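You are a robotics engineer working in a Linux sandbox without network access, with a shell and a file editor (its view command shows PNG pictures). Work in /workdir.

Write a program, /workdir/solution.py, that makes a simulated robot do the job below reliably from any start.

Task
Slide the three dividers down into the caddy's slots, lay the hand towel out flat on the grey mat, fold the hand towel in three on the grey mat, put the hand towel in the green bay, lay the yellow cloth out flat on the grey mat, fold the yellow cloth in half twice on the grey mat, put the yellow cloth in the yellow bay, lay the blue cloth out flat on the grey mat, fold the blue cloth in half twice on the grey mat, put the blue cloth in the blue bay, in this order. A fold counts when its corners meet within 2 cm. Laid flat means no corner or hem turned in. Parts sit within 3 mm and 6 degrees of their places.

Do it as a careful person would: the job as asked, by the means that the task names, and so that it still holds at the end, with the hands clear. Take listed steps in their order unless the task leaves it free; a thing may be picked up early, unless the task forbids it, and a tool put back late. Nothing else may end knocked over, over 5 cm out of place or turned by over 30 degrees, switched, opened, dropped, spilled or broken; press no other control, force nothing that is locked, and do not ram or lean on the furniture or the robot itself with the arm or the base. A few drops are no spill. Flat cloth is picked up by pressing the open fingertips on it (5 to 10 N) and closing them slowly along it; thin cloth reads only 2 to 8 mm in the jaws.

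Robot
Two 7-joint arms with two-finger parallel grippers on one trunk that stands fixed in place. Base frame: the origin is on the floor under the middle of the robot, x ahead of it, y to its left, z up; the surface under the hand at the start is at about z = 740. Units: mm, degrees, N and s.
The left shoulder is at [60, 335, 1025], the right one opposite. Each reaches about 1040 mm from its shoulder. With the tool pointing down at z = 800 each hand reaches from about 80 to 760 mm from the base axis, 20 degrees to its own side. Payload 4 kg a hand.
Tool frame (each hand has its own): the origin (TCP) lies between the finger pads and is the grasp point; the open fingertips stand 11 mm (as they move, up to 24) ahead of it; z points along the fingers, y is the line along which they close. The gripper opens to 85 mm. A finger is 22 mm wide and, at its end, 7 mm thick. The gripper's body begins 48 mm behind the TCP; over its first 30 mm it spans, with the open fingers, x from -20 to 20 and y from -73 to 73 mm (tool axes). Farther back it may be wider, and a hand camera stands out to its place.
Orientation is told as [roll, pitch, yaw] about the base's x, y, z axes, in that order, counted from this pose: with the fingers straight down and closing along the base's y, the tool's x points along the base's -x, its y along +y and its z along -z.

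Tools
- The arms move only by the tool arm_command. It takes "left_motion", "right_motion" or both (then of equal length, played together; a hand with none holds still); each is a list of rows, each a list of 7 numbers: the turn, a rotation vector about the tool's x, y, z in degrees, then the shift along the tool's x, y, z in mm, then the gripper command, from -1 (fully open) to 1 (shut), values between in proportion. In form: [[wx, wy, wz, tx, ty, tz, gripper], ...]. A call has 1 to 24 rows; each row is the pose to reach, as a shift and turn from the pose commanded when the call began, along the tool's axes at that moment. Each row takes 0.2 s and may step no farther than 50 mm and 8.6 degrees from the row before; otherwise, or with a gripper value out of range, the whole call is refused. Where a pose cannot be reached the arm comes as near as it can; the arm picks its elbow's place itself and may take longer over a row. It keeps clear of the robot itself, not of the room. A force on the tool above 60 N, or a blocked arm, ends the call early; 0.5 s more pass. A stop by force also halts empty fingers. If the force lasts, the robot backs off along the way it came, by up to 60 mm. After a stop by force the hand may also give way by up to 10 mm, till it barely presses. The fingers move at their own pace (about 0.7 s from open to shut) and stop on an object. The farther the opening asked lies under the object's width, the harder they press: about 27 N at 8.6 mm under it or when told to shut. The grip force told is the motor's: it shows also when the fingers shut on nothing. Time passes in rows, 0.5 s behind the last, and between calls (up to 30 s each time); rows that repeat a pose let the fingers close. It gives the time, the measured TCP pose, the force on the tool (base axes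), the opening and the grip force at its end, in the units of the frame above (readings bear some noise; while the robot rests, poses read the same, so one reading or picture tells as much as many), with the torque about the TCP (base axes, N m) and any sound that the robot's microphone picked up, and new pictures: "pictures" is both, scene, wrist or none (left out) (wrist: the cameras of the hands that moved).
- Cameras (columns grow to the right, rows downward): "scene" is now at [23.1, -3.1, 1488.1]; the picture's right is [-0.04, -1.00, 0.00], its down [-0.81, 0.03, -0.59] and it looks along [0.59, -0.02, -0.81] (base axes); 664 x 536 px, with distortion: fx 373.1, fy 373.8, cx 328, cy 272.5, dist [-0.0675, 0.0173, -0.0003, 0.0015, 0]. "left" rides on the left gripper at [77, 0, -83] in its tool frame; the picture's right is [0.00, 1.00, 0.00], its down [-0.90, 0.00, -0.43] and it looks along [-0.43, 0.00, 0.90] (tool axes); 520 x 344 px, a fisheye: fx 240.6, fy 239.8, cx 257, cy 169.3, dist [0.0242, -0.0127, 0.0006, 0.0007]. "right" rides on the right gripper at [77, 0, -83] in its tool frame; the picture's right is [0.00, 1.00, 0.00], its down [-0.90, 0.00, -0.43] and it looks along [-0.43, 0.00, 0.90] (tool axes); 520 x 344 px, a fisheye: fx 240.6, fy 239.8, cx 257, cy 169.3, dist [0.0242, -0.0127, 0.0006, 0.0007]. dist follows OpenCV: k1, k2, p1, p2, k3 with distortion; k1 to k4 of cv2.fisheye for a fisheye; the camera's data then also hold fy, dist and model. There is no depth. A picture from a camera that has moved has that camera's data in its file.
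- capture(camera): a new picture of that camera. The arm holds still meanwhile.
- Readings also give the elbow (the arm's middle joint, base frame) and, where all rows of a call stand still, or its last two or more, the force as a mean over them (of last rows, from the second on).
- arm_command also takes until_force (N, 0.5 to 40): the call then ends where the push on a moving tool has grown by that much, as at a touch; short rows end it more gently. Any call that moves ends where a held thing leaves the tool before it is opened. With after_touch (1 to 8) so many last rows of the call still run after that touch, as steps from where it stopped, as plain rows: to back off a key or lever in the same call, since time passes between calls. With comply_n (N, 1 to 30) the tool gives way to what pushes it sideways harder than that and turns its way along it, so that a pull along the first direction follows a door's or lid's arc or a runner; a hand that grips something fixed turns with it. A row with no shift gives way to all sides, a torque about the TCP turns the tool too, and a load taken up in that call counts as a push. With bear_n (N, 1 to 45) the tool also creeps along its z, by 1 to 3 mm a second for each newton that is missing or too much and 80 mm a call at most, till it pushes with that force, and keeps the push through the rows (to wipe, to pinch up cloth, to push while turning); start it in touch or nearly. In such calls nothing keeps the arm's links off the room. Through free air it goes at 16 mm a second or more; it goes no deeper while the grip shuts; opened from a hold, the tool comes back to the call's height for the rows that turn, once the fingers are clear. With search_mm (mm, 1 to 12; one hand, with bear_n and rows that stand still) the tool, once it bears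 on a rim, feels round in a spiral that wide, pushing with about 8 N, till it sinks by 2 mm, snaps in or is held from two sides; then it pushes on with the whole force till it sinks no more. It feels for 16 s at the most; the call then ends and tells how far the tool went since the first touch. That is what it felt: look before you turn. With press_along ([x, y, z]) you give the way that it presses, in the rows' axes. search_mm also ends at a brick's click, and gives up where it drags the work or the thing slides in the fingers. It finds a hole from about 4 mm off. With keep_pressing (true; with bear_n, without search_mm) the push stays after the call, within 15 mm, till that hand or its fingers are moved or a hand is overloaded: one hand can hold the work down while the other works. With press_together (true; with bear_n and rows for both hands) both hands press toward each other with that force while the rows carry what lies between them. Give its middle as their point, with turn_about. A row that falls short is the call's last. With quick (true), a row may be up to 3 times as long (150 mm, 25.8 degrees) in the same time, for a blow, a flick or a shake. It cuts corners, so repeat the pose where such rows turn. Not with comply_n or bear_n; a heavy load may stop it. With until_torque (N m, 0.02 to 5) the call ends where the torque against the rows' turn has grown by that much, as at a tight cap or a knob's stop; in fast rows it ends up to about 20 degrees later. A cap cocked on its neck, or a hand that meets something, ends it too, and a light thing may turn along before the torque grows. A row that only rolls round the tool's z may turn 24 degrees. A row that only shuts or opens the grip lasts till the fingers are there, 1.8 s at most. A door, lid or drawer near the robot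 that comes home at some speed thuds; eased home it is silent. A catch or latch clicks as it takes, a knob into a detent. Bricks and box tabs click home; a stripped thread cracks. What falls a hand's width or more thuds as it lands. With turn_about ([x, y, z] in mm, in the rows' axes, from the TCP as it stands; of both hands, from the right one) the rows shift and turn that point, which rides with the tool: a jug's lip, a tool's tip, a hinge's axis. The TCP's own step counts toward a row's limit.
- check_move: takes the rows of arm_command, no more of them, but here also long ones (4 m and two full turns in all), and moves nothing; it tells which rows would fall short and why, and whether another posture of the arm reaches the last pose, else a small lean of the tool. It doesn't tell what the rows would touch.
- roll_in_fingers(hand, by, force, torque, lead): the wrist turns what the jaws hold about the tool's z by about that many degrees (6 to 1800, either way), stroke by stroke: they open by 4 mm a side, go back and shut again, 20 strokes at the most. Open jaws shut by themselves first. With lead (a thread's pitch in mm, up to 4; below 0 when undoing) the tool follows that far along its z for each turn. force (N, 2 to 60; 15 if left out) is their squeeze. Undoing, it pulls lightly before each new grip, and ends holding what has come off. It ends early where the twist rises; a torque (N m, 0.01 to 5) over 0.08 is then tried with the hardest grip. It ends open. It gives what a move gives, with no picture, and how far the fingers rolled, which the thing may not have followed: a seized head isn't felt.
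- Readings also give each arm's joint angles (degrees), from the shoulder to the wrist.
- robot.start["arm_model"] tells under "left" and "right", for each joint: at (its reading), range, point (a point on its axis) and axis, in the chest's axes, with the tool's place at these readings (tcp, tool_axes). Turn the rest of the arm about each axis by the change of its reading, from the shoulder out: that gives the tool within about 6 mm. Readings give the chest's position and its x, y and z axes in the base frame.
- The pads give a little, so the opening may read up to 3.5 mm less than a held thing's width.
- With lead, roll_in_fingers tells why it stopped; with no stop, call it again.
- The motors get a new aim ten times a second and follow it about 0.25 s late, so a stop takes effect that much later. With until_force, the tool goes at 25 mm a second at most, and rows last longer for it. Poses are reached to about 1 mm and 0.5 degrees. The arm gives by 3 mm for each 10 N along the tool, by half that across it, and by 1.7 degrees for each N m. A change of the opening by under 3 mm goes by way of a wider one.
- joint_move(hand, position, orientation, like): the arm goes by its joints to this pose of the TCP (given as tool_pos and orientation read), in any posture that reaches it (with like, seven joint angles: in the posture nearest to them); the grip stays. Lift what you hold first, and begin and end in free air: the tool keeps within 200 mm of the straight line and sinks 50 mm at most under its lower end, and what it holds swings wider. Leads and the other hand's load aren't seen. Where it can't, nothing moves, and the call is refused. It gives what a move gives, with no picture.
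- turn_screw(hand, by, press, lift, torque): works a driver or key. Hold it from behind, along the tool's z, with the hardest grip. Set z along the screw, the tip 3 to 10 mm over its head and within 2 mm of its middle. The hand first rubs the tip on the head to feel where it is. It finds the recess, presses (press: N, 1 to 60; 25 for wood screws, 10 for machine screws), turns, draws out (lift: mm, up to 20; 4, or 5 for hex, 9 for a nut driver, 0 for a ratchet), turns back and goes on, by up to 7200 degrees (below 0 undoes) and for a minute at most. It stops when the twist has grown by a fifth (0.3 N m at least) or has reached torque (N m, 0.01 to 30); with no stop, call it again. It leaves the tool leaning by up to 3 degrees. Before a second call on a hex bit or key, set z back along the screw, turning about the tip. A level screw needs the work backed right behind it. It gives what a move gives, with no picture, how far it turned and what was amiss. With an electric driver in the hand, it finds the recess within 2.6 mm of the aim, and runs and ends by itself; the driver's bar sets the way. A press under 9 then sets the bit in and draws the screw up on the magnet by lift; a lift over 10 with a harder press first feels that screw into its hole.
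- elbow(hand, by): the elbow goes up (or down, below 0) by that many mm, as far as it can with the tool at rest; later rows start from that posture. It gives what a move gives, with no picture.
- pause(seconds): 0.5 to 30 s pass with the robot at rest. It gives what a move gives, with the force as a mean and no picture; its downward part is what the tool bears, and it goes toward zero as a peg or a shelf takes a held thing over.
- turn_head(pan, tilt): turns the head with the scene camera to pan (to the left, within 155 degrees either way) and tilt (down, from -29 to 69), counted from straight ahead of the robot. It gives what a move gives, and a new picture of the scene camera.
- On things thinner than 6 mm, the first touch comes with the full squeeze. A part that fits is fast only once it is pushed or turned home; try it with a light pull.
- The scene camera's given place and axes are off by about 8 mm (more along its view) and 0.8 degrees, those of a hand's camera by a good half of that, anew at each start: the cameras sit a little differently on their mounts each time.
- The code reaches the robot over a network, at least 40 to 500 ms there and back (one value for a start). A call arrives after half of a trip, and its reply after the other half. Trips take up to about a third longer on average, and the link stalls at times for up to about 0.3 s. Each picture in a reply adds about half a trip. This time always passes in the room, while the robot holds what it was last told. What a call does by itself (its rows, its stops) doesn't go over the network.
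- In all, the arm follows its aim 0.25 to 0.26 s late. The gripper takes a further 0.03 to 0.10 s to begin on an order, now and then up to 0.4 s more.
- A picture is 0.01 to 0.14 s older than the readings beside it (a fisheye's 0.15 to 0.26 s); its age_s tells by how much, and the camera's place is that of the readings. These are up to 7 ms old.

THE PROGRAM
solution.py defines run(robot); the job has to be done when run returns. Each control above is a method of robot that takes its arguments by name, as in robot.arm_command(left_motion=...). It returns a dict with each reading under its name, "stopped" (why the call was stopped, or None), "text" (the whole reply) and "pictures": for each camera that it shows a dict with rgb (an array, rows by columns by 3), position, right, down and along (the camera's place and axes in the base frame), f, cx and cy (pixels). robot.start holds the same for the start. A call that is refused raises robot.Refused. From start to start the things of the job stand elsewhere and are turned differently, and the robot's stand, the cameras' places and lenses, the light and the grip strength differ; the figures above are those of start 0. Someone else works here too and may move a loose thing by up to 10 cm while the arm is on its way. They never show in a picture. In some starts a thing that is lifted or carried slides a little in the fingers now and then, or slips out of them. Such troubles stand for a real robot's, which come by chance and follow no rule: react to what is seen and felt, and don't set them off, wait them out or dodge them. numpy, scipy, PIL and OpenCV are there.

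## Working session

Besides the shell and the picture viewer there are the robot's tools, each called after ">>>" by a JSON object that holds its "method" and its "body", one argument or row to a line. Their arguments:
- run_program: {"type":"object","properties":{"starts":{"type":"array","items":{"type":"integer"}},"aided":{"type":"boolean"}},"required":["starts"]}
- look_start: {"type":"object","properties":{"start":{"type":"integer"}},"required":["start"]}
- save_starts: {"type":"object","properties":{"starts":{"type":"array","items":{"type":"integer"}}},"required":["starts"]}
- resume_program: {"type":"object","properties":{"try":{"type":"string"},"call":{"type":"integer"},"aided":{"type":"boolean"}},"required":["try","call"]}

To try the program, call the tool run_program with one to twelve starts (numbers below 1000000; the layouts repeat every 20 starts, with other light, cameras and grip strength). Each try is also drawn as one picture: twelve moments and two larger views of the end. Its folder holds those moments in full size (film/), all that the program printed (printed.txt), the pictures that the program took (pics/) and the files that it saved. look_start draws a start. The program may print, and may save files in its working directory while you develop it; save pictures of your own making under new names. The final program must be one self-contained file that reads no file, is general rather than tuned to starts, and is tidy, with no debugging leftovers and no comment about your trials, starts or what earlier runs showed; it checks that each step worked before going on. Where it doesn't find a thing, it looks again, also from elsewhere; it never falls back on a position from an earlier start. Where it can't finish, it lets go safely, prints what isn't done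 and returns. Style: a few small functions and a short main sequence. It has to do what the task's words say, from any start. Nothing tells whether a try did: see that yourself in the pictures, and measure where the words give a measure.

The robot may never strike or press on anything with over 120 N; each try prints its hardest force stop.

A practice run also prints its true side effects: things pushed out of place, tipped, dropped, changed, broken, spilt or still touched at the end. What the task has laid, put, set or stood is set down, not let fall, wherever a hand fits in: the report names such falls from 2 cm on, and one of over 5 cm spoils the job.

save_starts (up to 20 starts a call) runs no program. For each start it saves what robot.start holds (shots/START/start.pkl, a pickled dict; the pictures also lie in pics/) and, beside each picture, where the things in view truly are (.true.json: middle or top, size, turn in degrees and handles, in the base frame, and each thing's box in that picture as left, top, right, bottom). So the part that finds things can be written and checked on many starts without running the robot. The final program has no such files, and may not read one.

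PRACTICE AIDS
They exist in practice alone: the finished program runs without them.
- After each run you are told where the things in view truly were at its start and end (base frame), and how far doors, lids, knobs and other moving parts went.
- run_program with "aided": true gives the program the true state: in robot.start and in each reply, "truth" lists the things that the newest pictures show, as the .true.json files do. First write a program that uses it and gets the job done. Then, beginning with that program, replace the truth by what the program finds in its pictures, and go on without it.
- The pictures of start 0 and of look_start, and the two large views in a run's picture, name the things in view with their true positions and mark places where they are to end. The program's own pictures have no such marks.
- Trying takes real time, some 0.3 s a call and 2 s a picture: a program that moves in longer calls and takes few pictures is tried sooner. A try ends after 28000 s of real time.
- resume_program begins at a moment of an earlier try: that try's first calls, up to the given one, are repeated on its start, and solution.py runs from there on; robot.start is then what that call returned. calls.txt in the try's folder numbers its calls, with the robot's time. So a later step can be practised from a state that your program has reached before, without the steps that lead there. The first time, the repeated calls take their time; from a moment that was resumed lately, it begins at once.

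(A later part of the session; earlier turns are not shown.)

```bash
cd /workdir && cat src/cloth.py
```

```text
# ---------------------------------------------------------------- handling cloth

JAW = 50.0          # the opening that a pinch starts from, with one finger on the cloth and one on the mat
HEM = 42.0          # so much of the cloth's edge then stands up between the fingers
ASIDE = 15.0        # a pinch's distance from a corner
WORK = np.array([410.0, 150.0])     # cloth is laid out as near to here as there is room
STYLE = {"stay": True, "lean": 25, "gape": 45, "stroke": 0, "slant": 4}


def wound(hand, before, after):
    """The wrist's wind after the short turn from one pose to another, even if that is past its stop."""
    swing = wrap(bearing(after[:2] - SHOULDER[hand][:2]) - bearing(before[:2] - SHOULDER[hand][:2]))
    return wind(hand, before) + SIDE[hand] * (wrap(after[5] - before[5]) - swing)


def aim_at(point, z, yaw, way=0.0, lean=0.0):
    """An aim for the fingertips, with the hand leaning over toward way as far as that is along its jaws."""
    return np.array([*point[:2], z, lean * heading(yaw - way)[1], 0, yaw])


def plan_pinch(room, edges, ending, slant=4.0, hands=HANDS):
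    """The best aims for pinching at these edges (point, outward), and what speaks against them and against their ending."""
    plans = []
    for order, turns in product(permutations(hands, len(edges)), product((90, -90), repeat=len(edges))):
        aims, cost = {}, 0
        for hand, turn, (point, outward) in zip(order, turns, edges):
            aims[hand] = aim_at(point - (HEM - JAW / 2) * heading(outward), room.mat, outward + turn, outward, slant)
            under = placed([*aims[hand][:2], outward], grid((-1, -1), (1, 1), 0.25) * (JAW / 2 + 13, 14))
            cost += 100 * lookup(np.float32(room.blocked), TABLE, under).mean()
            cost += 0.01 * abs(wind(hand, aims[hand]) - wind(hand, room.rig.pose(hand)))
        if max(strain(hand, aim) for hand, aim in aims.items()) < 250:
            last = ending(aims)
            cost += sum(max(abs(wound(hand, aims[hand], last[hand]) - 183) - 145, 0) for hand in aims) / 3
            plans.append((cost + leaning(aims, room.mat, 20)[1] + 0.4 * leaning(last, room.mat)[1], aims))
    return min(plans, key=lambda plan: plan[0], default=(np.inf, None))


def pinch(room, aims):
    """Presses the open fingertips down and shuts them slowly; the one on the cloth stays where it is."""
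    rig = room.rig
    poses = leaning(aims, room.mat, 20)[0]
    room.reach({hand: shifted(pose, dz=60) for hand, pose in poses.items()}, JAW)
    if rig.move({hand: shifted(pose, dz=24) for hand, pose in poses.items()}, 120):
        raise Trouble("a hand was stopped on its way to the cloth")
    rig.move({hand: shifted(pose, dz=1) for hand, pose in poses.items()}, 25, until_force=5)
    rig.grip(poses, JAW, rows=3, bear_n=10)
    pressed = {h: (rig.pose(h) - p)[:3].round(1).tolist() + [round(rig.force(h)[2], 1)] for h, p in poses.items()}
    inward = {hand: np.sign(aim[3]) * heading(aim[5] + 90) * STYLE["stay"] for hand, aim in aims.items()}
    for _ in range(3):
        rig.opening.update({hand: min(rig.width(hand), JAW) for hand in poses})
        rows = max(int(max(rig.opening[hand] for hand in poses) / 4.5), 1)
        if not rig.grip(poses, 0, rows, {hand: way * rig.opening[hand] / 2 for hand, way in inward.items()}, bear_n=10):
            break
    shut = {h: rig.width(h) for h in poses}
    if STYLE.get("pics"):
        for hand in poses: rig.picture(hand)
    rig.move({hand: shifted(rig.pose(hand), dz=13) for hand in poses}, 60, rest=1)
    for h in poses: print("PINCH", h, "stay", STYLE["stay"], "tilt", poses[h][3:5], "pressed", pressed[h], "shut", shut[h], "lifted", rig.width(h))
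    check_hold(rig, poses)


def check_hold(rig, hands):
    if min(rig.width(hand) for hand in hands) < 0.7:
        raise Trouble("the cloth is not in the fingers")


def tips(rig, hands):
    return {hand: fingertips(rig.pose(hand)) * [1, 1, 1, 0, 0, 1] for hand in hands}


def carry(room, course, speed=220.0, **options):
    """Takes the fingertips, with the cloth in them, through a course of aims; a wrist that would meet its stop turns less."""
    goals = {hand: [room.rig.pose(hand)] for hand in course[0]}
    for aims in course:
        for hand, aim in aims.items():
            wind_there = wound(hand, goals[hand][-1], aim)
            aim[5] += SIDE[hand] * (np.clip(wind_there, 38, 328) - wind_there)
        poses, lack = leaning(aims, room.mat)
        if lack > 20: print("lack", round(lack), aims, poses)
        for hand, pose in poses.items():
            goals[hand].append(pose)
    stopped = room.rig.move({hand: poses[1:] for hand, poses in goals.items()}, speed, **options)
    check_hold(room.rig, goals)
    if stopped and "until_force" not in options:
        raise Trouble("a hand was stopped with the cloth")


def release(room, ways):
    """Opens the fingers, and draws each hand off along its way so that the hem falls that way."""
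    rig = room.rig
    rig.grip(ways, STYLE["gape"], rows=1)
    if STYLE.get("pics"):
        for hand in ways: rig.picture(hand)
    steps = ((30, 3), (40, 90)) if STYLE["stroke"] else ((15, 30), (25, 90))
    rig.move({hand: [shifted(rig.pose(hand), *ahead * heading(way), up) for ahead, up in steps] for hand, way in ways.items()}, 150)


def put_down(room):
    """Lowers what the hands still hold onto the free mat, and lets go."""
    rig = room.rig
    shut = [hand for hand in HANDS if rig.opening[hand] < JAW]
    holding = [hand for hand in shut if rig.width(hand) > 0.7]
    if holding and rig.pose(holding[0])[2] > room.mat + 70:
        shift = room.free_spot((110, 110), WORK + (0, 80)) - rig.pose(holding[0])[:2]
        rig.move({hand: [shifted(rig.pose(hand), *shift), shifted(rig.pose(hand), *shift, room.mat + 70 - rig.pose(holding[0])[2])]
                  for hand in shut}, 150)
    if shut:
        rig.grip(shut, JAW, rows=1)


# ---------------------------------------------------------------- spreading

def detour(room, start, end):
    """Points that lead from start to end round the caddy, as far as that is worth the way."""
    def cost(route):
        line = np.vstack([np.linspace(a, b, 30) for a, b in zip(route, route[1:])])
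        return length(np.diff(route, axis=0)).sum() * (1 + 3 * (np.abs(local(room.caddy, line)) < CADDY_HALF + 45).all(1).mean())

    corners = placed(room.caddy, (CADDY_HALF + 60) * np.array([(1, 1), (1, -1), (-1, 1), (-1, -1)]))
    return min([[start, (start + end) / 2, end], *[[start, corner, end] for corner in corners if corner[0] > 300]], key=cost)


def spread_by_one(room, colour, aims):
    """Lets the cloth hang from one pinch and draws it out along the mat, which brings a corner out. Tells where it lies."""
    (hand, aim), = aims.items()
    hang = length(SIZES[colour]) - HEM
    run = min(hang + 130, 470 if hand == "left" else 370)
    middle = room.free_spot((100, run / 2 + 30), WORK)
    start, end, top = middle - (0, run / 2), middle + (0, run / 2), room.mat + hang + 15
    pinch(room, aims)
    yaw = aim[5] + wrap(-aim[5], 180)
    _, via, _ = detour(room, aim[:2], start)
    carry(room, [{hand: a} for a in (aim_at(aim, (room.mat + top) / 2, aim[5]), aim_at(aim, top + 20, aim[5]),
                                     aim_at(via, top + 20, (aim[5] + yaw) / 2), aim_at(start, top, yaw))], rest=2)
    carry(room, [{hand: aim_at(start + (end - start) * k, top + (room.mat + 16 - top) * k, yaw, 90, 15 * k)}
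                 for k in (0.25, 0.5, 0.75, 1)])
    release(room, {hand: 90})
    return np.array([end + (-90, HEM), end + (90, HEM), end + (-90, -hang), end + (90, -hang)])


def abreast(middle, z, line, span, yaws, lean=0.0):
    """Aims for both hands, span apart on a line that points from the right one to the left one, leaning to its right."""
    return {hand: aim_at(middle + SIDE[hand] * span / 2 * heading(line), z, line + yaws[hand], line - 90, lean) for hand in HANDS}


def squared(aims):
    """The line through both hands, their distance, and their yaws from that line with the fingers closing across it."""
    apart = (aims["left"] - aims["right"])[:2]
    return bearing(apart), length(apart), {hand: 180 * (abs(wrap(aim[5] - bearing(apart))) > 90) for hand, aim in aims.items()}


def spread_by_two(room, colour, aims):
    """Lets the cloth hang from two pinches, draws it taut between them and lays it out along the mat. Tells where it lies."""
    rig, (long, short) = room.rig, SIZES[colour]
    pinch(room, aims)
    line, span, yaws = squared(tips(rig, HANDS))
    middle, across = np.mean([aim[:2] for aim in aims.values()], 0), np.clip(line, 30, 90)
    hang = length(SIZES[colour]) - HEM
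    spot = room.free_spot((120, 150), WORK + (0, 70))
    carry(room, [abreast(middle + (spot - middle) * k ** 2, room.mat + hang * min(1.4 * k, 1), line + (across - line) * k ** 2,
                         max(span - 12, 100), yaws) for k in (0.35, 0.7, 1)])
    carry(room, [abreast(spot, room.mat + hang, across, hang, yaws)], 25, until_force=2)
    span = squared(tips(rig, HANDS))[1] - 7
    if STYLE.get("pics"): rig.picture("scene")
    depth = next((other for side, other in ((short, long), (long, short)) if abs(span + 2 * ASIDE - side) < 16), hang + HEM - 20)
    line, drag = (0, np.clip(410 - depth, 50, 130)) if span < 255 else (90, 30)
    print("taut", round(span), depth, line)
    way, half = heading(line - 90), np.array([span / 2 + ASIDE + 15, min(depth, 280 if line else 400) / 2 + 35])
    spot = room.free_spot(half[::-1] if line else half, WORK + (35 if long == short else -25, -100))
    end = spot + (half[1] - 35 - HEM) * way
    start = end - min(depth - HEM + drag, 280 if line else 400) * way
    top, low = room.mat + depth - HEM + 12, room.mat + 16
    carry(room, [abreast((middle + start) / 2, room.mat + hang, (across + line) / 2, span, yaws),
                 abreast(start, top + 10, line, span, yaws, STYLE["lean"])], rest=2)
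    carry(room, [abreast(start + (end - start) * k, top + (low - top) * k, line, span, yaws, STYLE["lean"]) for k in np.linspace(0.2, 1, 5)], 180)
    release(room, dict.fromkeys(HANDS, line - 90))
    return placed([*end, line - 90], [(u, v) for u in (HEM, HEM - depth) for v in (-short / 2, span / 2 + ASIDE, -span / 2 - ASIDE, short / 2)])


def pairs(colour, outline):
    """Pairs of places on the outline, each with how likely lifting them is to spread the cloth."""
    corners, (long, short), aside = outline.corners()[:6], SIZES[colour], int(ASIDE) + 1
    for a, b in combinations(corners, 2):
        span, line = length(a.tip - b.tip), bearing(a.tip - b.tip)
        ends = [min(c.at - aside, c.at + aside, key=lambda at: abs(heading(outline.edge(at)[1] - line)[0])) for c in (a, b)]
        straight = outline.bow(a.at, a.at + int(wrap(b.at - a.at, len(outline.rim)))) < 16
        edge = 8 if straight and abs(span - short) < 14 else 5 if straight and abs(span - long) < 14 else 0.3 if span > long + 14 else 1
        if span > 130:
            yield (a.score + 0.08) * (b.score + 0.08) * edge, ends
    for corner, k in product(corners[:3], (1, -1)):
        runs = [run for run in range(135, 240, 15) if outline.bow(corner.at, corner.at + k * run) < 11]
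        if runs:
            yield 0.6 * corner.score ** 1.5 * runs[-1] / 200, [corner.at + k * aside, corner.at + k * (runs[-1] - 14)]


def spread_step(room, colour, outline, rng):
    """Lifts the cloth by the most promising one or two places and lays it out again. Tells where it lies."""
    def hung_by_two(aims):
        _, span, yaws = squared(aims)
        return abreast(WORK, room.mat + 50, 0 if span < 255 else 90, span, yaws)

    def hung_by_one(aims):
        return {hand: aim_at(WORK + (0, 280), room.mat + 16, aim[5]) for hand, aim in aims.items()}

    singles = [(0.12 * (corner.score + 0.08), [corner.at + k]) for corner in outline.corners()[:3] for k in (16, -16)]
    options = [(worth * rng.uniform(0.7, 1.3), places) for worth, places in [*pairs(colour, outline), *singles]]
    best, choice = 0, None
    for worth, places in sorted(options, key=lambda option: -option[0]):
        if worth > best:
            cost, aims = plan_pinch(room, [outline.edge(at) for at in places], hung_by_two if places[1:] else hung_by_one)
            if worth * np.exp(-cost / 12) > best:
                best, choice, note = worth * np.exp(-cost / 12), aims, (round(worth, 2), round(cost, 1))
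    if choice is None:
        raise Trouble(f"the {colour} cloth is out of reach")
    print("PLAN", note, choice)
    draw(outline, style_tag(), choice.values())
    return (spread_by_two if len(choice) == 2 else spread_by_one)(room, colour, choice)


def measures(outline, way, sides):
    """By how much the outline's sides along and across way exceed these, and how far it is from four straight sides."""
    figure = outline.figure(way)
    return length(figure - np.roll(figure, 1, 0)) - np.tile(sides, 2), outline.misfit(figure)


def lies_flat(colour, outline):
    excess, misfit = measures(outline, 90, SIZES[colour])
    print("FLAT?", excess, round(misfit, 1), round(outline.area / SIZES[colour].prod(), 3))
    return np.abs(excess).max() < 10 and misfit < 11 and outline.area > 0.94 * SIZES[colour].prod()


# ---------------------------------------------------------------- folding and stowing

def fold(room, outline, way, share=1.0, slant=4.0, pull=0.0, places=2):
    """Turns the rear edge over along way, onto the line that is this share of the way to the front edge."""
    rig = room.rig
    rear_left, rear_right, front_right, front_left = outline.figure(way)
    part = ASIDE / length(rear_left - rear_right)
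    parts = (part, 1 - part) if places == 2 else (0.5,)
    starts = [outline.nearest(rear_left + k * (rear_right - rear_left)) for k in parts]
    ends = [outline.nearest(front_left + k * (front_right - front_left)) for k in parts]
    way = bearing(rear_left - rear_right) - 90

    def course(aims, shift=0.0):
        arcs = {}
        for (hand, aim), start, end in zip(aims.items(), starts, ends):
            first, last = start + (HEM - shift) * heading(way), start + share * (end - start) - (HEM + shift) * heading(way)
            arcs[hand] = [aim_at(first + (last - first) * k, room.mat + 14 + length(last - first) * rise, aim[5], way, STYLE["lean"] * k)
                          for k, rise in ((0, 0), (0.12, 0.17), (0.3, 0.3), (0.5, 0.34), (0.7, 0.28), (0.88, 0.14), (1, 0.03))]
        return [dict(zip(arcs, step)) for step in zip(*arcs.values())]

    cost, aims = plan_pinch(room, [(start, way + 180) for start in starts], lambda aims: course(aims)[-1], slant)
    print("FOLD", round(cost, 1), aims)
    draw(outline, "F " + style_tag(), aims.values() if aims else ())
    if cost > 25:
        raise Trouble("the cloth lies awkwardly for folding")
    pinch(room, aims)
    carry(room, course(aims, max(pull, 0 if STYLE["stay"] else JAW / 2)), 110, rest=1)
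    release(room, dict.fromkeys(aims, way))
    return np.vstack([outline.rim, outline.rim - pull * heading(way)])


def stow_square(room, colour, outline, spine):
    """Carries a folded cloth by its back, which lies toward spine, and lays it into its bay."""
    rear_left, rear_right, front_right, front_left = outline.figure(spine)
    hang = length(front_left + front_right - rear_left - rear_right) / 2 - HEM
    outward, way = bearing(front_left - front_right) - 90, room.caddy[2] + 90 + wrap(spine - room.caddy[2] - 90, 90)
    bay, floor = placed(room.caddy, BAYS[colour][0]), room.mat + FLOOR

    def course(aims):
        (hand, aim), = aims.items()
        yaw, start, end = aim[5] + way - outward, bay - 55 * heading(way), bay + (hang / 2 - HEM / 2 + 8) * heading(way)
        lifted, high = aim[:2] - hang * heading(outward), room.mat + RIM + hang + 20
        return [{hand: a} for a in (aim_at((aim[:2] + lifted) / 2, room.mat + 0.7 * hang, aim[5]), aim_at(lifted, high, aim[5]),
                                    aim_at(start, high, yaw, way, 30), aim_at(start, floor + hang + 5, yaw, way, 30),
                                    aim_at(end, floor + 18, yaw, way, 20))]

    cost, aims = plan_pinch(room, [(outline.nearest((front_left + front_right) / 2), outward)], lambda aims: course(aims)[-1], STYLE["slant"])
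    print("STOW", round(cost, 1), aims)
    draw(outline, "S " + style_tag(), aims.values())
    pinch(room, aims)
    carry(room, course(aims)[:3], 150, rest=1)
    room.rig.picture("scene"); room.rig.picture(*aims)
    carry(room, course(aims)[3:], 80, rest=1)
    release(room, dict.fromkeys(aims, way))


def stow_towel(room, outline):
    """Carries the folded towel by both ends and sets it down in its bay."""
    figure = outline.figure(0)
    ends = [(outline.nearest((a + b) / 2), bearing(b - a) - 90) for a, b in (figure[:2], figure[2:])]
    span = length(ends[0][0] - ends[1][0]) - 2 * HEM
    bay, along = placed(room.caddy, BAYS["green"][0]), 90 + wrap(room.caddy[2], 180)

    def course(aims):
        line, middle = squared(aims)[0], (ends[0][0] + ends[1][0]) / 2
        high = room.mat + RIM + 50
        return [{hand: aim_at(point + SIDE[hand] * span / 2 * heading(turn), z, aim[5] + turn - line, turn, SIDE[hand] * lean)
                 for hand, aim in aims.items()}
                for point, z, turn, lean in ((middle, high, line, 5), *[(middle + (bay - middle) * k, high, line + (along - line) * k, 10) for k in (0.33, 0.67, 1)],
                                             (bay, room.mat + FLOOR + 20, along, 20))]

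    cost, aims = plan_pinch(room, ends, lambda aims: course(aims)[-1], STYLE["slant"])
    print("STOW", round(cost, 1), aims)
    draw(outline, "S " + style_tag(), aims.values())
    STYLE["stay"] = True
    pinch(room, aims)
    carry(room, course(aims)[:-1], 150, rest=1)
    room.rig.picture("scene")
    carry(room, course(aims)[-1:], 80, rest=1)
    release(room, {hand: along + 90 - SIDE[hand] * 90 for hand in HANDS})
```

```bash
cd /workdir && cat src/base.py src/rig.py
```

```text
"""Slides three dividers into the caddy, then spreads, folds and stows the hand towel and two cloths.

Lengths are in mm and angles in degrees. A hand's pose is [x, y, z, roll, pitch, yaw], as the robot reads it;
a thing's pose on the table is [x, y, yaw].
"""
from collections import namedtuple
from itertools import combinations, permutations, product

import cv2
import numpy as np
from scipy import ndimage
from scipy.optimize import least_squares, minimize
from scipy.spatial.transform import Rotation

HANDS = ("left", "right")
SIDE = {"left": 1, "right": -1}
SHOULDER = {"left": np.array([60.0, 335.0, 1025.0]), "right": np.array([60.0, -335.0, 1025.0])}
PARK = {"left": np.array([330.0, 560.0, 1020.0, 0, 0, 130.0]), "right": np.array([380.0, -400.0, 1020.0, 0, 0, -110.0])}
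STANDBY = np.array([340.0, -200.0, 1000.0, 0, 0, -30.0])       # where the right hand waits while the left one works
UPPER_ARM, FOREARM, WRIST = 421.0, 314.0, 310.0
ARM_SPAN = 718.0                    # the farthest that a wrist is sent from its shoulder
TIP = 23.0                          # the nearly shut fingertips stand this far ahead of the TCP
OPEN = 85.0


class Trouble(Exception):
    """A step did not work out."""


# ---------------------------------------------------------------- geometry

def heading(degrees):
    return np.array([np.cos(np.radians(degrees)), np.sin(np.radians(degrees))])


def bearing(vector):
    return np.degrees(np.arctan2(vector[1], vector[0]))


def wrap(degrees, period=360):
    return (degrees + period / 2) % period - period / 2


def length(vectors):
    return np.linalg.norm(vectors, axis=-1)


def unit(vector):
    return vector / (length(vector) + 1e-9)


def placed(pose, points):
    """Plane points, given in the frame of a thing at pose, in the base frame."""
    c, s = heading(pose[2])
    return np.asarray(points, float) @ np.array([[c, s], [-s, c]]) + pose[:2]


def local(pose, points):
    """The inverse of placed."""
    return placed([0, 0, -pose[2]], np.asarray(points, float)[..., :2] - pose[:2])


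def at_height(points, z):
    points = np.asarray(points, float)[..., :2]
    return np.concatenate([points, np.broadcast_to(z, points.shape[:-1])[..., None]], -1)


def grid(low, high, cell):
    return np.stack(np.meshgrid(*[np.arange(a, b + cell / 2, cell) for a, b in zip(low, high)], indexing="ij"), -1)


def tool_axes(pose):
    (cr, cp, cy), (sr, sp, sy) = heading(np.asarray(pose[3:], float))
    return np.array([[-cy * cp, cy * sp * sr - sy * cr, -cy * sp * cr - sy * sr],
                     [-sy * cp, sy * sp * sr + cy * cr, -sy * sp * cr + cy * sr],
                     [sp, cp * sr, -cp * cr]])


def shifted(pose, dx=0.0, dy=0.0, dz=0.0):
    return np.asarray(pose, float) + [dx, dy, dz, 0, 0, 0]


def wind(hand, pose):
    """How far the wrist is wound, 0 to 360: at either end its last joint meets a stop."""
    return (SIDE[hand] * (pose[5] - bearing(pose[:2] - SHOULDER[hand][:2])) + 10) % 360


def limbs(hand, pose):
    """Where the wrist and the elbow are, with the elbow up."""
    wrist = pose[:3] - WRIST * tool_axes(pose)[:, 2]
    arm = wrist - SHOULDER[hand]
    span = length(arm)
    cosine = (span ** 2 + UPPER_ARM ** 2 - FOREARM ** 2) / (2 * span * UPPER_ARM)
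    slope = np.arcsin(arm[2] / span) + np.arccos(np.clip(cosine, -1, 1))
    return wrist, SHOULDER[hand] + UPPER_ARM * np.array([*np.cos(slope) * unit(arm[:2]), np.sin(slope)])


def strain(hand, pose):
    """0 for a pose that the arm reaches with ease and its elbow up, else about how many mm or degrees are lacking."""
    wrist, elbow = limbs(hand, pose)
    span, bend = length(wrist - SHOULDER[hand]), np.degrees(np.arccos(unit(pose[:3] - wrist) @ unit(wrist - elbow)))
    return max(span - ARM_SPAN, 0) + max(275 - span, 0) + max(abs(wind(hand, pose) - 183) - 150, 0) + max(bend - 108, 0)


def balls(hand, pose):
    """Balls, as rows of middle and radius, that cover a gripper behind its fingers, its camera and its arm."""
    wrist, elbow = limbs(hand, pose)
    tool = np.array([(0, 45, -55, 28), (0, -45, -55, 28), (77, 0, -85, 35), (0, 0, -110, 48), (0, 0, -175, 52), (0, 0, -240, 56)], float)
    tool[:, :3] = pose[:3] + tool[:, :3] @ tool_axes(pose).T
    return np.vstack([tool, np.linspace([*wrist, 62], [*elbow, 80], 5), np.linspace([*SHOULDER[hand], 70], [*elbow, 80], 4, False)])


def fingertips(pose, sign=1):
    """The pose of the fingertips from the TCP's; with sign -1 the other way round."""
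    return shifted(pose, *sign * TIP * tool_axes(pose)[:, 2])


def overlaps(left, right):
    """How deep each ball of one arm lies in each ball of the other."""
    return (left[:, None, 3] + right[:, 3] - length(left[:, None, :3] - right[:, :3])).ravel()


def lacks(poses, table):
    """By how much these hands' poses are out of reach, too near the table and too near each other."""
    covers = [balls(hand, pose) for hand, pose in poses.items()]
    found = [[strain(hand, pose) for hand, pose in poses.items()], *[table + cover[:, 3] - cover[:, 2] for cover in covers]]
    return np.concatenate(found + ([overlaps(*covers)] if covers[1:] else [])).clip(0)


def leaning(aims, table, roll_cost=1.0):
    """Poses that have the fingertips at their aims and lean no more than they must, and a measure of their awkwardness."""
    def poses(leans):
        return {hand: fingertips(np.add(aims[hand], [0, 0, 0, *lean, 0]), -1) for hand, lean in zip(aims, leans.reshape(-1, 2))}

    costs = np.tile([roll_cost / 4, 1 / 4], len(aims))
    fit = least_squares(lambda leans: np.concatenate([lacks(poses(leans), table), costs * leans]),
                        np.full(len(costs), 3.0) * (costs < 1), x_scale=1.0, ftol=1e-3, max_nfev=25)
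    return poses(fit.x), length(fit.fun)


# ---------------------------------------------------------------- the robot

class Rig:
    """The robot, driven by poses in the base frame."""

    def __init__(self, robot):
        self.robot, self.last = robot, robot.start
        self.opening = dict.fromkeys(HANDS, OPEN)
        self.mounts = {camera: np.zeros(6) for camera in (*HANDS, "scene")}
        self.seats = {}
        for hand in HANDS:
            picture, pose = robot.start["pictures"][hand], self.pose(hand)
            self.seats[hand] = np.array([picture["position"] - pose[:3], *[picture[k] for k in AXES]]) @ tool_axes(pose)

    def pose(self, hand):
        return np.array([*self.last[hand + "_tool_pos"], *self.last[hand + "_orientation"]], float)

    def width(self, hand):
        return self.last[hand + "_width"]

    def force(self, hand):
        return np.array(self.last.get(hand + "_mean force", self.last[hand + "_contact_force"]), float)

    def unwound(self, hand, poses):
        """The hand's pose and then these, with yaws that lead the wrist round the way that is free."""
        path = np.vstack([self.pose(hand), poses])
        winds = np.array([wind(hand, pose) for pose in path])
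        guess = 185 - self.last[hand + "_joint angles"][6]
        winds[0] = guess + wrap(winds[0] - guess)
        for i in range(1, len(path)):
            short = wrap(path[i, 5] - path[i - 1, 5])
            near = winds[i - 1] + SIDE[hand] * short
            winds[i] = near + wrap(winds[i] - near) if abs(short) < 20 else winds[i]
            path[i, 5] = path[i - 1, 5] + short + SIDE[hand] * 360 * round((winds[i] - near) / 360)
        return path

    def move(self, goals, speed=220.0, opening=None, rest=0, **options):
        """Takes the hands together through their poses (one or a list each). Tells why it stopped early, or None."""
        paths = {hand: self.unwound(hand, poses) for hand, poses in goals.items()}
        steps = [np.diff(path, axis=0) for path in paths.values()]
        counts = np.max([np.maximum(length(s[:, :3]) / (0.2 * speed), length(s[:, 3:]) / 7.0) for s in steps], axis=0)
        marks = np.concatenate([i + np.arange(1, n + 1) / n for i, n in enumerate(np.ceil(counts + 1e-6))])
        marks = np.concatenate([marks, marks[-1:].repeat(rest)])
        self.opening.update({hand: opening for hand in goals if opening is not None})
        for part in np.array_split(marks, -(-len(marks) // 24)):
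            rows = {hand: self.rows(hand, [[np.interp(t, range(len(path)), c) for c in path.T] for t in part])
                    for hand, path in paths.items()}
            if self.command(rows, **options):
                break
        return self.last["stopped"]

    def swing(self, hand, pose):
        """Takes a hand through free air to a pose, into the posture with the elbow up, which plain moves drift away from."""
        like = [-SIDE[hand] * bearing(pose[:2] - SHOULDER[hand][:2]) - 10, 35, -12, 85, 5, 60, 185 - wind(hand, pose)]
        try:
            self.last = self.robot.joint_move(hand=hand, position=pose[:3].tolist(), orientation=wrap(pose[3:]).tolist(),
                                              like=list(map(float, like)))
        except self.robot.Refused:
            self.move({hand: pose})

    def rows(self, hand, poses):
        """Rows for arm_command; if the arm lags far behind the first pose, the gap is closed bit by bit."""
        now = self.pose(hand)
        axes, rows = tool_axes(now), []
        for pose in np.asarray(poses):
            turn = Rotation.from_matrix(axes.T @ tool_axes(pose)).as_rotvec(degrees=True)
            row = np.concatenate([turn, (pose[:3] - now[:3]) @ axes])
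            before = rows[-1] if rows else np.zeros(6)
            step = row - before
            rows.append(before + step / max(1.0, length(step[:3]) / 8.4, length(step[3:]) / 49.0))
        return [[*map(float, row), grip_command(self.opening[hand])] for row in rows]

    def command(self, rows, **options):
        self.last = self.robot.arm_command(**{hand + "_motion": r for hand, r in rows.items()}, **options)
        return self.last["stopped"]

    def grip(self, hands, opening, rows=2, slides=None, **options):
        """Moves the fingers to an opening over so many rows, with the hands at rest or sliding level by slides."""
        motions = {}
        for hand in hands:
            slide = np.append(slides[hand] if slides else (0, 0), 0) @ tool_axes(self.pose(hand))
            steps = np.linspace([0, 0, 0, self.opening[hand]], [*slide, opening], rows + 1)[[*range(1, rows + 1), -1]]
            motions[hand] = [[0.0, 0.0, 0.0, *map(float, step[:3]), grip_command(step[3])] for step in steps]
            self.opening[hand] = opening
        return self.command(motions, **options)

    def settle(self, *hands):
        """Brings an elbow that has drifted aside back up."""
        for hand in hands:
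            if abs(self.last[hand + "_joint angles"][2] + 12) > 30:
                self.swing(hand, self.pose(hand))

    def picture(self, camera):
        """A new picture; a hand's camera is placed by the hand's own reading, so that seeing and moving agree."""
        picture = dict(self.robot.capture(camera=camera)["pictures"][camera])
        if camera in HANDS:
            pose = self.pose(camera)
            seat = self.seats[camera] @ tool_axes(pose).T
            picture.update(zip(AXES, seat[1:]), position=pose[:3] + seat[0])
        return picture

    def look(self, camera):
        return View(self.picture(camera), self.mounts[camera])

    def viewpoint(self, hand, eye, yaw, pitch=0.0):
        """The hand's pose that has its camera at eye."""
        pose = np.array([0, 0, 0, 0, pitch, yaw], float)
        pose[:3] = eye - tool_axes(pose) @ self.seats[hand][0]
        return pose

    def overlook(self, hand, point, height, yaw, pitch=0.0, aim=16.0):
        """The hand's pose that has its camera so high over a point, which it sees aim degrees off the fingers' line."""
        back = height * np.tan(np.radians(aim - pitch)) * heading(yaw)
        return self.viewpoint(hand, point + np.array([*-back, height]), yaw, pitch)

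    def travel(self, goals, clear, **options):
        """Moves the hands by way of the height clear, or higher."""
        routes = {}
        for hand, goal in goals.items():
            now = self.pose(hand)
            routes[hand] = [shifted(now, dz=max(clear - now[2], 0)), shifted(goal, dz=max(clear - goal[2], 0)), goal]
        return self.move(routes, **options)


def grip_command(opening):
    return float(np.clip(1 - 2 * opening / OPEN, -1, 1))
```

```bash
cd /workdir && cat src/sight.py src/dev.py exp/e3.py; sed -n 95,207p src/caddy.py
```

```text
# ---------------------------------------------------------------- seeing cloth

SIZES = {"green": np.array([346.0, 246.0]), "yellow": np.array([245.0, 245.0]), "blue": np.array([245.0, 245.0])}
HUES = {"green": (-0.475, -0.38), "yellow": (0.215, -0.87), "blue": (-0.415, 0.43)}     # against the mat's
Corner = namedtuple("Corner", "tip at score")


class Outline:
    """A cloth's outline on the mat, counter-clockwise in steps of 1 mm, with the shading inside it."""

    def __init__(self, mask, points, top):
        self.mask, self.grid = mask, points
        self.shade = ndimage.gaussian_filter(np.log(top[..., 1] + 4.0), 1.0)
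        cell = points[1, 0, 0] - points[0, 0, 0]
        self.depth = cell * ndimage.distance_transform_edt(mask)
        rim = max(cv2.findContours(np.uint8(mask), cv2.RETR_EXTERNAL, cv2.CHAIN_APPROX_NONE)[0], key=len)[:, 0, ::-1]
        rim = ndimage.gaussian_filter1d(points[0, 0] + cell * rim, 1.2, axis=0, mode="wrap")
        rim = np.vstack([rim, rim[:1]])
        rim = rim if cv2.contourArea(np.float32(rim), True) > 0 else rim[::-1]
        run = np.concatenate([[0], length(np.diff(rim, axis=0)).cumsum()])
        self.rim = np.column_stack([np.interp(np.arange(run[-1]), run, column) for column in rim.T])
        self.area = mask.sum() * cell ** 2
        self.middle = points[mask].mean(0)

    def stretch(self, first, last):
        return self.rim.take(range(first, last + 1) if first < last else range(first, last - 1, -1), 0, mode="wrap")

    def nearest(self, point):
        return self.rim[length(self.rim - point).argmin()]

    def edge(self, at):
        """A point of the outline and the way that is outward there."""
        piece = self.stretch(at - 10, at + 10)
        return piece[10], bearing(piece[-1] - piece[0]) - 90

    def bow(self, first, last):
        """How far a stretch of the outline strays from a straight line."""
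        piece = self.stretch(first, last)
        return np.abs(local([*piece[0], bearing(piece[-1] - piece[0])], piece)[:, 1]).max()

    def corners(self):
        """The outline's tips, those first that look most like the cloth's own corners."""
        ahead, behind = np.roll(self.rim, -18, 0) - self.rim, self.rim - np.roll(self.rim, 18, 0)
        turns = wrap(bearing(ahead.T) - bearing(behind.T))
        tips = np.flatnonzero((turns == ndimage.maximum_filter1d(turns, 31, mode="wrap")) & (turns > min(35, turns.max() - 1)))
        return sorted((Corner(self.rim[at], at, self.cornerness(at)) for at in tips), key=lambda corner: -corner.score)

    def cornerness(self, at):
        """A cloth's own corner is sharp, square, straight-edged and evenly lit; a fold's is seldom all of that."""
        arms = [self.stretch(at + 5 * k, at + 34 * k) for k in (-1, 1)]
        ways = [unit(arm[15:].mean(0) - arm[:15].mean(0)) for arm in arms]
        normals = np.array([(-way[1], way[0]) for way in ways])
        bent = max(np.std(arm @ normal) for arm, normal in zip(arms, normals))
        tip = np.linalg.lstsq(normals, [arm.mean(0) @ normal for arm, normal in zip(arms, normals)], rcond=None)[0]
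        blunt = length(self.stretch(at - 10, at + 10) - tip).min()
        angle = np.degrees(np.arccos(np.clip(ways[0] @ ways[1], -1, 1)))
        near = self.shade[(self.depth > 4) & (length(self.grid - self.rim[at]) < 55)]
        uneven = np.ptp(np.percentile(near, (2, 98))) if near.size else 1.0
        shape = np.exp(-((angle - 90) / 16) ** 2 - (bent / 0.9) ** 2 - (max(blunt - 2, 0) / 2.5) ** 2)
        return shape * (0.4 + 0.6 * np.exp(-(uneven / 0.17) ** 2))

    def figure(self, way):
        """The corners of the four-sided figure that fits best: rear left, rear right, front right, front left along way."""
        middle, _, turn = cv2.minAreaRect(np.float32(self.rim))
        lines = []
        for outward in way + wrap(turn - way, 90) + np.array([90, 180, 270, 0]):
            out, along = local([*middle, outward], self.rim).T
            side = (out / out.max() > np.abs(along) / along.max()) & (np.abs(along) < 0.88 * along.max())
            slope, offset = np.polyfit(along[side], out[side], 1) if side.sum() > 9 else (0, out.max())
            normal = placed([0, 0, outward], (1, -slope))
            lines.append([*normal, -offset - normal @ middle])
        crossings = np.cross(lines, np.roll(lines, -1, 0))
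        return crossings[:, :2] / crossings[:, 2:]

    def misfit(self, figure):
        """How far the outline and a figure's border lie apart at the most."""
        border = np.linspace(figure, np.roll(figure, 1, 0), 120).reshape(-1, 1, 2)
        gaps = length(border - self.rim)
        return max(gaps.min(0).max(), gaps.min(1).max())


def likeness(room, view, colour):
    """For each pixel: 0 if it has the mat's hue, 1 if it has this cloth's, under a half for all else."""
    hue, table = hues(view.rgb), at_height(TABLE, room.mat)
    mat = np.median(view.sample(hue, table)[room.free & (view.sample(view.clear, table) > 0.9)], axis=0)
    along, across = np.moveaxis(local([*mat, bearing(HUES[colour])], hue) / length(HUES[colour]), -1, 0)
    return np.float32(along - 1.5 * np.maximum(np.abs(across) - 0.15, 0)) * view.clear


def trace(room, view, colour, points):
    """The outline of the cloth of this colour, outside the caddy, on a grid of points; None if it isn't there."""
    level = at_height(points, room.mat + 3)
    like = view.sample(likeness(room, view, colour), level)
    outside = (np.abs(local(room.caddy, points)) > CADDY_HALF + 4).any(-1) & room.on_mat(points, 60)
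    core = largest(ndimage.binary_opening((like > 0.7) & outside, iterations=2))
    mask = ndimage.binary_fill_holes(largest((like > 0.48) & ndimage.binary_dilation(core, iterations=5) & outside))
    if mask.mean() * np.ptp(points, axis=(0, 1)).prod() > 2500:
        return Outline(mask, points, view.sample(view.rgb, level))


def spot_cloth(room, colour):
    """A cloth's outline as the head's camera sees it, with the hands out of the way."""
    room.park(*HANDS)
    for turn in (None, (25, 50), (-25, 50), (0, 55)):
        if turn:
            room.rig.last = room.rig.robot.turn_head(pan=turn[0], tilt=turn[1])
        view = room.rig.look("scene")
        outline = trace(room, view, colour, TABLE)
        if outline:
            room.map_mat(view, ndimage.binary_dilation(outline.mask, iterations=5))
            return outline
    raise Trouble(f"the {colour} cloth is not to be seen")


def look_down(room, rim, margin):
    """A view from above of all within a margin of these points, by the nearer hand; the other one stands aside."""
    rig = room.rig
    hand = min(HANDS, key=lambda h: length(rim.mean(0) - SHOULDER[h][:2]))
    poses = []
    for yaw, pitch in product(range(0, 360, 15), (0, 10, 20)):
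        low, high = np.percentile(local([0, 0, yaw], rim), (0, 100), axis=0)
        middle, half = placed([0, 0, yaw], (low + high) / 2), (high - low) / 2 + margin
        poses.append(rig.overlook(hand, at_height(middle, room.mat), max(2.25 * half[0], 1.3 * half[1], 230), yaw, pitch, 9))
    room.reach({hand: min(poses, key=lambda p: 10 * strain(hand, p) + p[2] + 2 * abs(p[4] - 10)
                          + 0.5 * abs(wind(hand, p) - 200) + 0.3 * abs(wind(hand, p) - wind(hand, rig.pose(hand))))}, OPEN)
    rig.settle(*HANDS)
    return rig.look(hand)


def view_cloth(room, colour, rim=None):
    """A cloth's outline as a hand's camera sees it; rim is where it should be, if that is known."""
    for margin in (30, 50, 70, 90):
        rim = spot_cloth(room, colour).rim if rim is None else rim
        view = look_down(room, rim, margin)
        outline = trace(room, view, colour, grid(rim.min(0) - 130, rim.max(0) + 130, 1.0))
        rim = outline and outline.rim
        if outline and not outline.mask[[0, -1]].any() and not outline.mask[:, [0, -1]].any():
            outline.view = view
            if view.sample(cv2.erode(view.clear, np.ones((7, 7)), borderValue=0), at_height(rim, room.mat + 3)[None]).min() > 0.5:
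                return outline
    raise Trouble(f"the {colour} cloth is not to be seen whole")


# ---- development only
import pickle, time, sys, os, builtins, traceback
np.set_printoptions(suppress=True, precision=1, linewidth=220)
_log = open("log.txt", "w"); _t0 = time.time(); _n = [0]; _clock = [0.0]
_fails = [0]; MAX_FAILS = [3]
def print(*a, **k):
    if a and a[0] == "Trying again:":
        _fails[0] += 1
        if _fails[0] > MAX_FAILS[0]:
            builtins.print("GIVING UP", *a, file=_log, flush=True); raise SystemError("dev: too many troubles")
    builtins.print("[%d %.0fs r%.0f]" % (_n[0], _clock[0], time.time() - _t0), *a, file=_log, flush=True)
class Spy:
    def __init__(self, robot):
        self._r = robot; self.start = robot.start; self.Refused = robot.Refused; self.truth = robot.start.get("truth"); self.calls = open("spy.txt", "w")
    def __getattr__(self, name):
        f = getattr(self._r, name)
        def call(**k):
            _n[0] += 1
            r = f(**k)
            _clock[0] = r.get("clock", _clock[0])
            if r.get("truth"): self.truth = r["truth"]
            if name == "capture":
                return r
            if name != "check_move":
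                builtins.print(_n[0], name, {a: (len(b) if "motion" in a else b) for a, b in k.items()}, r.get("clock"), *[(r[h + "_tool_pos"], r[h + "_orientation"], r[h + "_contact_force"], r[h + "_width"], r[h + "_grasp_force"], r[h + "_joint angles"]) for h in HANDS if h + "_motion" in k or k.get("hand") == h], r["stopped"], file=self.calls, flush=True)
                odd = [l for l in r["text"].split("\n") if not l.startswith(("left", "right", "clock", "chest", "head", "stopped in row", "stops so far"))]
                if odd: print("TEXT", odd)
                if r["stopped"] and "as much as was asked" not in r["stopped"]: print("STOP", r["stopped"])
            return r
        return call
os.makedirs("v", exist_ok=True)
_pic = Rig.picture
def _picture(self, camera):
    p = _pic(self, camera)
    pickle.dump((camera, p, self.mounts[camera], {k: v for k, v in self.last.items() if k not in ("pictures", "text", "arm_model")}, dict(self.opening)), open("v/%04d.pkl" % _n[0], "wb"))
    return p
Rig.picture = _picture
def save_state(room, tag):
    d = {k: v for k, v in room.__dict__.items() if k != "rig"}
    pickle.dump((d, room.rig.mounts, room.rig.seats, dict(room.rig.opening)), open("state_%s.pkl" % tag, "wb"))
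    print("STATE", tag)
def load_state(robot, path):
    d, mounts, seats, opening = pickle.load(open(path, "rb"))
    rig = Rig.__new__(Rig); rig.robot = robot; rig.last = robot.start; rig.mounts, rig.seats, rig.opening = mounts, seats, opening
    room = Room(rig); room.__dict__.update(d)
    if "left_tool_pos" not in rig.last:
        rig.last = robot.pause(seconds=0.5)
    return room
START = int(os.getcwd().split("start")[-1].split("_")[0]) if "start" in os.getcwd() else 0
os.makedirs("o", exist_ok=True)
def style_tag():
    return "%s l%d g%d s%d t%d" % ("stay" if STYLE["stay"] else "drag", STYLE["lean"], STYLE["gape"], STYLE["stroke"], STYLE["slant"])
def draw(outline, tag, marks=()):
    v, pts = outline.view, grid(outline.middle - 220, outline.middle + 219, 1.0)
    im = np.ascontiguousarray(v.sample(v.rgb, at_height(pts, 744))[::-1, ::-1, ::-1])
    px = lambda p: tuple(int(x) for x in (pts[-1, -1] - p)[::-1])
    for c in outline.corners():
        if c.score > 0.05:
            cv2.putText(im, "%d" % (100 * c.score), px(c.tip + 24 * unit(c.tip - outline.middle) + (-6, 12)), 0, 0.7, (0, 0, 0), 2)
    for m in marks:
        cv2.circle(im, px(np.asarray(m)[:2]), 10, (255, 0, 255), 1)
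    cv2.putText(im, "%d:%d" % (START, _n[0]), (5, 25), 0, 0.9, (255, 255, 255), 2)
    cv2.putText(im, tag, (5, 430), 0, 0.85, (0, 0, 255), 2)
    cv2.imwrite("o/%04d.png" % _n[0], im)
def run(robot):
    try:
        dev(Spy(robot))
    except Exception:
        print("dev stop" if "dev: too" in traceback.format_exc() else traceback.format_exc()[-700:]); builtins.print(traceback.format_exc()[-80:])
def begin(robot):
    room = load_state(robot, "/workdir/runs/010_start%d/state_survey.pkl" % START)
    room.park(*HANDS); room.calibrate_head()
    return room
def dev(robot):
    room = begin(robot); rig = room.rig; rng = np.random.default_rng(START + 14)
    k = START % 3 if START > 200 else {106: 0, 111: 1, 119: 2}[START]
    order = [["green", "blue", "yellow"], ["yellow", "blue", "green"], ["blue", "yellow", "green"]][k]
    def style(slant=(4,)):
        STYLE.update(stay=rng.random() < 0.7, lean=int(rng.choice([0, 20, 30])), gape=int(rng.choice([28, 48])), stroke=int(rng.random() < 0.3),
                     slant=int(rng.choice(slant)), pics=rng.random() < 0.3)
    def folded(colour, rim, way, sides):
        o = view_cloth(room, colour, rim)
        excess, misfit = measures(o, way, sides)
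        print("FOLDED?", excess, round(misfit, 1))
        if excess.max() > 16 or excess.min() < -16 or misfit > 25:
            draw(o, "bad fold"); raise Trouble("bad fold")
        return o
    for colour in order:
        rim = None
        while _clock[0] < 720:
            try:
                o = view_cloth(room, colour, rim); style(); rim = o.rim
                if not lies_flat(colour, o):
                    rim = spread_step(room, colour, o, rng); continue
                if colour == "green":
                    o = folded(colour, fold(room, o, 90, 2 / 3, 4, 50), 90, (232, 246)); style()
                    o = folded(colour, fold(room, o, -90), 90, (119, 246)); style((4, 8))
                    stow_towel(room, o)
                else:
                    o = folded(colour, fold(room, o, 0), 0, (123, 245)); style((4, 6))
                    o = folded(colour, fold(room, o, -90, 1, STYLE["slant"], 0, int(rng.choice([1, 2]))), 0, (123, 123)); style((4, 8))
                    stow_square(room, colour, o, 90)
                mid, half = BAYS[colour]
                o.middle = placed(room.caddy, mid)
                o.view = look_down(room, placed(room.caddy, mid + np.array(half) * np.array([(1, 1), (1, -1), (-1, 1), (-1, -1)])), 10)
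                draw(o, "stowed"); print("STOWED", colour)
                break
            except Trouble as t:
                print("trouble:", t); put_down(room)
        self.rig = rig
        self.mat = 740.0
        self.caddy = None
        self.sure = False           # whether a hand's camera has confirmed the caddy's pose
        self.free = None            # where on TABLE the mat shows
        self.blocked = np.zeros(TABLE.shape[:2], bool)      # where the cloth in hand has no room
        self.filled = []

    def park(self, *hands):
        """Lifts the hands clear, and only then opens them and takes them out of the head camera's way."""
        rig = self.rig
        for hand in hands:
            for _ in range(3):
                now = rig.pose(hand)
                if length(now[:3] - PARK[hand][:3]) < 10:
                    break
                clear = shifted(now, dz=max(self.mat + 150 - now[2], 0))
                if now[2] < self.mat + 140 and rig.move({hand: clear}):
                    continue
                if rig.opening[hand] < OPEN:
                    rig.grip([hand], OPEN, rows=1)
                rig.swing(hand, PARK[hand])

    def reach(self, poses, opening):
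        """Takes the empty hands through free air to these poses; a hand that has none gets out of the other's way."""
        rig, goals = self.rig, {**PARK, **poses}
        if "right" not in poses and goals["left"][1] > 60:
            goals["right"] = STANDBY
        low = [hand for hand in HANDS if rig.pose(hand)[2] < self.mat + 90]
        if low:
            rig.move({hand: shifted(rig.pose(hand), dz=self.mat + 110 - rig.pose(hand)[2]) for hand in low})
        paths = [np.linspace(*rig.unwound(hand, goals[hand]), 9) for hand in HANDS]
        first = min(HANDS, key=lambda hand: SIDE[hand] * (rig.pose(hand)[1] - goals[hand][1]))
        crossing = max(overlaps(*map(balls, HANDS, step)).max() for step in zip(*paths)) > 15
        for hands in ([first], HANDS) if crossing else (HANDS,):
            if rig.move({hand: goals[hand] for hand in hands}, 245, opening, rest=1):
                raise Trouble("a hand was stopped on its way")

    def find_caddy(self):
        """Finds the caddy with the head's camera, turning the head if need be."""
        for turn in (None, (-30, 50), (30, 50), (0, 55)):
            if turn:
                self.rig.last = self.rig.robot.turn_head(pan=turn[0], tilt=turn[1])
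            pose, share = rough_caddy(self.rig.look("scene"), self.mat + FLOOR)
            if share > 0.45:
                if not self.sure or length(pose[:2] - self.caddy[:2]) > 25 or abs(wrap(pose[2] - self.caddy[2])) > 8:
                    self.caddy = pose
                return
        raise Trouble("the caddy is not to be seen")

    def map_mat(self, view, hidden=False):
        """Notes where the mat is free, its faint printed lines included. What lies under a cloth is as it was."""
        bare = bare_mat(view, self.mat, self.caddy)
        self.free = bare | ~ndimage.binary_opening(~bare, np.ones((3, 3)), border_value=1)
        self.blocked = np.where(hidden, self.blocked, ~self.free) | (np.abs(local(self.caddy, TABLE)) < CADDY_HALF + 3).all(-1)

    def on_mat(self, points, margin=0):
        """Which points lie within the outline of the free mat and the caddy, or a margin beyond it."""
        known = self.free | (np.abs(local(self.caddy, TABLE)) < CADDY_HALF).all(-1)
        hull = cv2.fillConvexPoly(np.zeros(known.shape, np.float32), cv2.convexHull(cv2.findNonZero(np.uint8(known))), 1)
        return lookup(np.float32(5 * ndimage.distance_transform_edt(hull == 0) <= margin), TABLE, points) > 0.5

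    def free_spot(self, half, wish):
        """The middle, nearest to wish, of an upright box of free mat; where there is none, of the freest box."""
        size = 2 * np.round(np.asarray(half) / 5).astype(int) + 1
        taken = ndimage.uniform_filter(np.float32(self.blocked), size, mode="constant", cval=1) * size.prod()
        cost = 20 * np.maximum(taken - 2, 0) + length(TABLE - wish)
        return TABLE[np.unravel_index(cost.argmin(), cost.shape)]

    def feel_floor(self, hand):
        """Learns the mat's height by touching the floor of the green bay."""
        spot = placed(self.caddy, BAYS["green"][0])
        above = np.array([*spot, self.mat + 70, 0, 0, bearing(spot - SHOULDER[hand][:2]) + SIDE[hand] * 70])
        self.rig.travel({hand: above}, self.mat + 130, opening=0)
        if not self.rig.move({hand: shifted(above, dz=-80)}, speed=20, until_force=3):
            raise Trouble("the caddy's floor was not felt")
        self.mat = self.rig.pose(hand)[2] + 0.3 * self.rig.force(hand)[2] - TIP - FLOOR
        self.rig.move({hand: above}, opening=OPEN)

    def calibrate(self, hand):
        """Learns how a hand's camera sits on its mount from several views of the caddy."""
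        rig, pictures = self.rig, []
        away = bearing(self.caddy[:2] - SHOULDER[hand][:2])
        for out, aside, height, turn in SURVEY_VIEWS:
            eye = at_height(placed([*self.caddy[:2], away], (out, aside * SIDE[hand])), self.mat + height)
            rig.move({hand: rig.viewpoint(hand, eye, away + SIDE[hand] * turn)}, opening=OPEN, rest=1)
            pictures.append(rig.picture(hand))
        pose, rig.mounts[hand] = fit_caddy(pictures, self.caddy, self.mat + FLOOR, rig.mounts[hand], True, (30, 12, 6, 4))
        self.sure = pose is not None
        if self.sure:
            self.caddy = pose
        return self.sure

    def survey(self):
        """Finds the caddy and the mat's height, and calibrates the hands' cameras on the caddy."""
        self.park(*HANDS)
        self.find_caddy()
        self.map_mat(self.rig.look("scene"))
        self.feel_floor("right")
        for hand in ("right", "left"):
            for _ in range(3):
                done = self.calibrate(hand)
                self.park(hand)
                if done:
                    break
                self.find_caddy()
            else:
                raise Trouble(f"the {hand} camera could not be calibrated")
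        self.calibrate_head()

    def calibrate_head(self):
        rig = self.rig
        rig.mounts["scene"] = fit_caddy([rig.picture("scene")], self.caddy, self.mat + FLOOR, np.zeros(6), True, (30, 12, 6), 0.05)[1]
```

```bash
cd /workdir && cat tools/om.py tools/pm.py | head -60; python3 tools/om.py 014 0.5 202 205 209
```

```text
import sys, cv2, numpy as np, glob
# usage: om.py run scale starts... -> rows of o/*.png per start
run, sc = sys.argv[1], float(sys.argv[2]); rows=[]
cols=int(1800/(440*sc))
for s in sys.argv[3:]:
    s,_,rng=s.partition(':'); lo,hi=map(int,rng.split('-')) if rng else (0,99999)
    ims=[cv2.resize(cv2.resize(cv2.imread(f),(440,440)),None,fx=sc,fy=sc,interpolation=cv2.INTER_AREA) for f in sorted(glob.glob('/workdir/runs/%s_start%s/o/*.png'%(run,s))) if lo<=int(f.split('/')[-1][:4])<=hi]
    for i in range(0,len(ims),cols): part=ims[i:i+cols]; rows.append(np.hstack(part+[part[0]*0]*(cols-len(part))))
cv2.imwrite('/workdir/view/m.png',np.vstack(rows))
import sys, cv2, numpy as np, pickle, glob
# usage: pm.py cols scale crop|- run:n,n,a-b ...   -> view/m.png   (run like 010_207)
cols, sc, crop = int(sys.argv[1]), float(sys.argv[2]), sys.argv[3]
ims=[]
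for spec in sys.argv[4:]:
    r,ns=spec.split(':'); a,b=r.split('_'); run=glob.glob('/workdir/runs/%s_start%s*'%(a,b))[0]
    have=sorted(int(f[-8:-4]) for f in glob.glob(run+'/v/*.pkl')); want=[]
    for s in ns.split(','):
        if '-' in s: lo,hi=map(int,s.split('-')); want+=[n for n in have if lo<=n<=hi]
        else: want.append(int(s))
    for n in want:
        cam,p,*_=pickle.load(open(run+'/v/%04d.pkl'%n,'rb'))
        im=p['rgb'][:,:,::-1]
        if cam=='scene': im=im[60:404,0:520]
        if crop!='-': x0,y0,x1,y1=map(int,crop.split(',')); im=im[y0:y1,x0:x1]
        im=cv2.resize(im,None,fx=sc,fy=sc,interpolation=cv2.INTER_CUBIC if sc>1 else cv2.INTER_AREA).copy()
        cv2.putText(im,'%s:%d %s'%(b,n,cam[0]),(4,14),0,0.5,(0,0,255),1); ims.append(im)
H,W=ims[0].shape[:2]; rows=(len(ims)+cols-1)//cols
M=np.zeros((H*rows,W*cols,3),np.uint8)
for k,i in enumerate(ims): M[(k//cols)*H:(k//cols+1)*H,(k%cols)*W:(k%cols+1)*W]=i
cv2.imwrite('/workdir/view/m.png',M)
```

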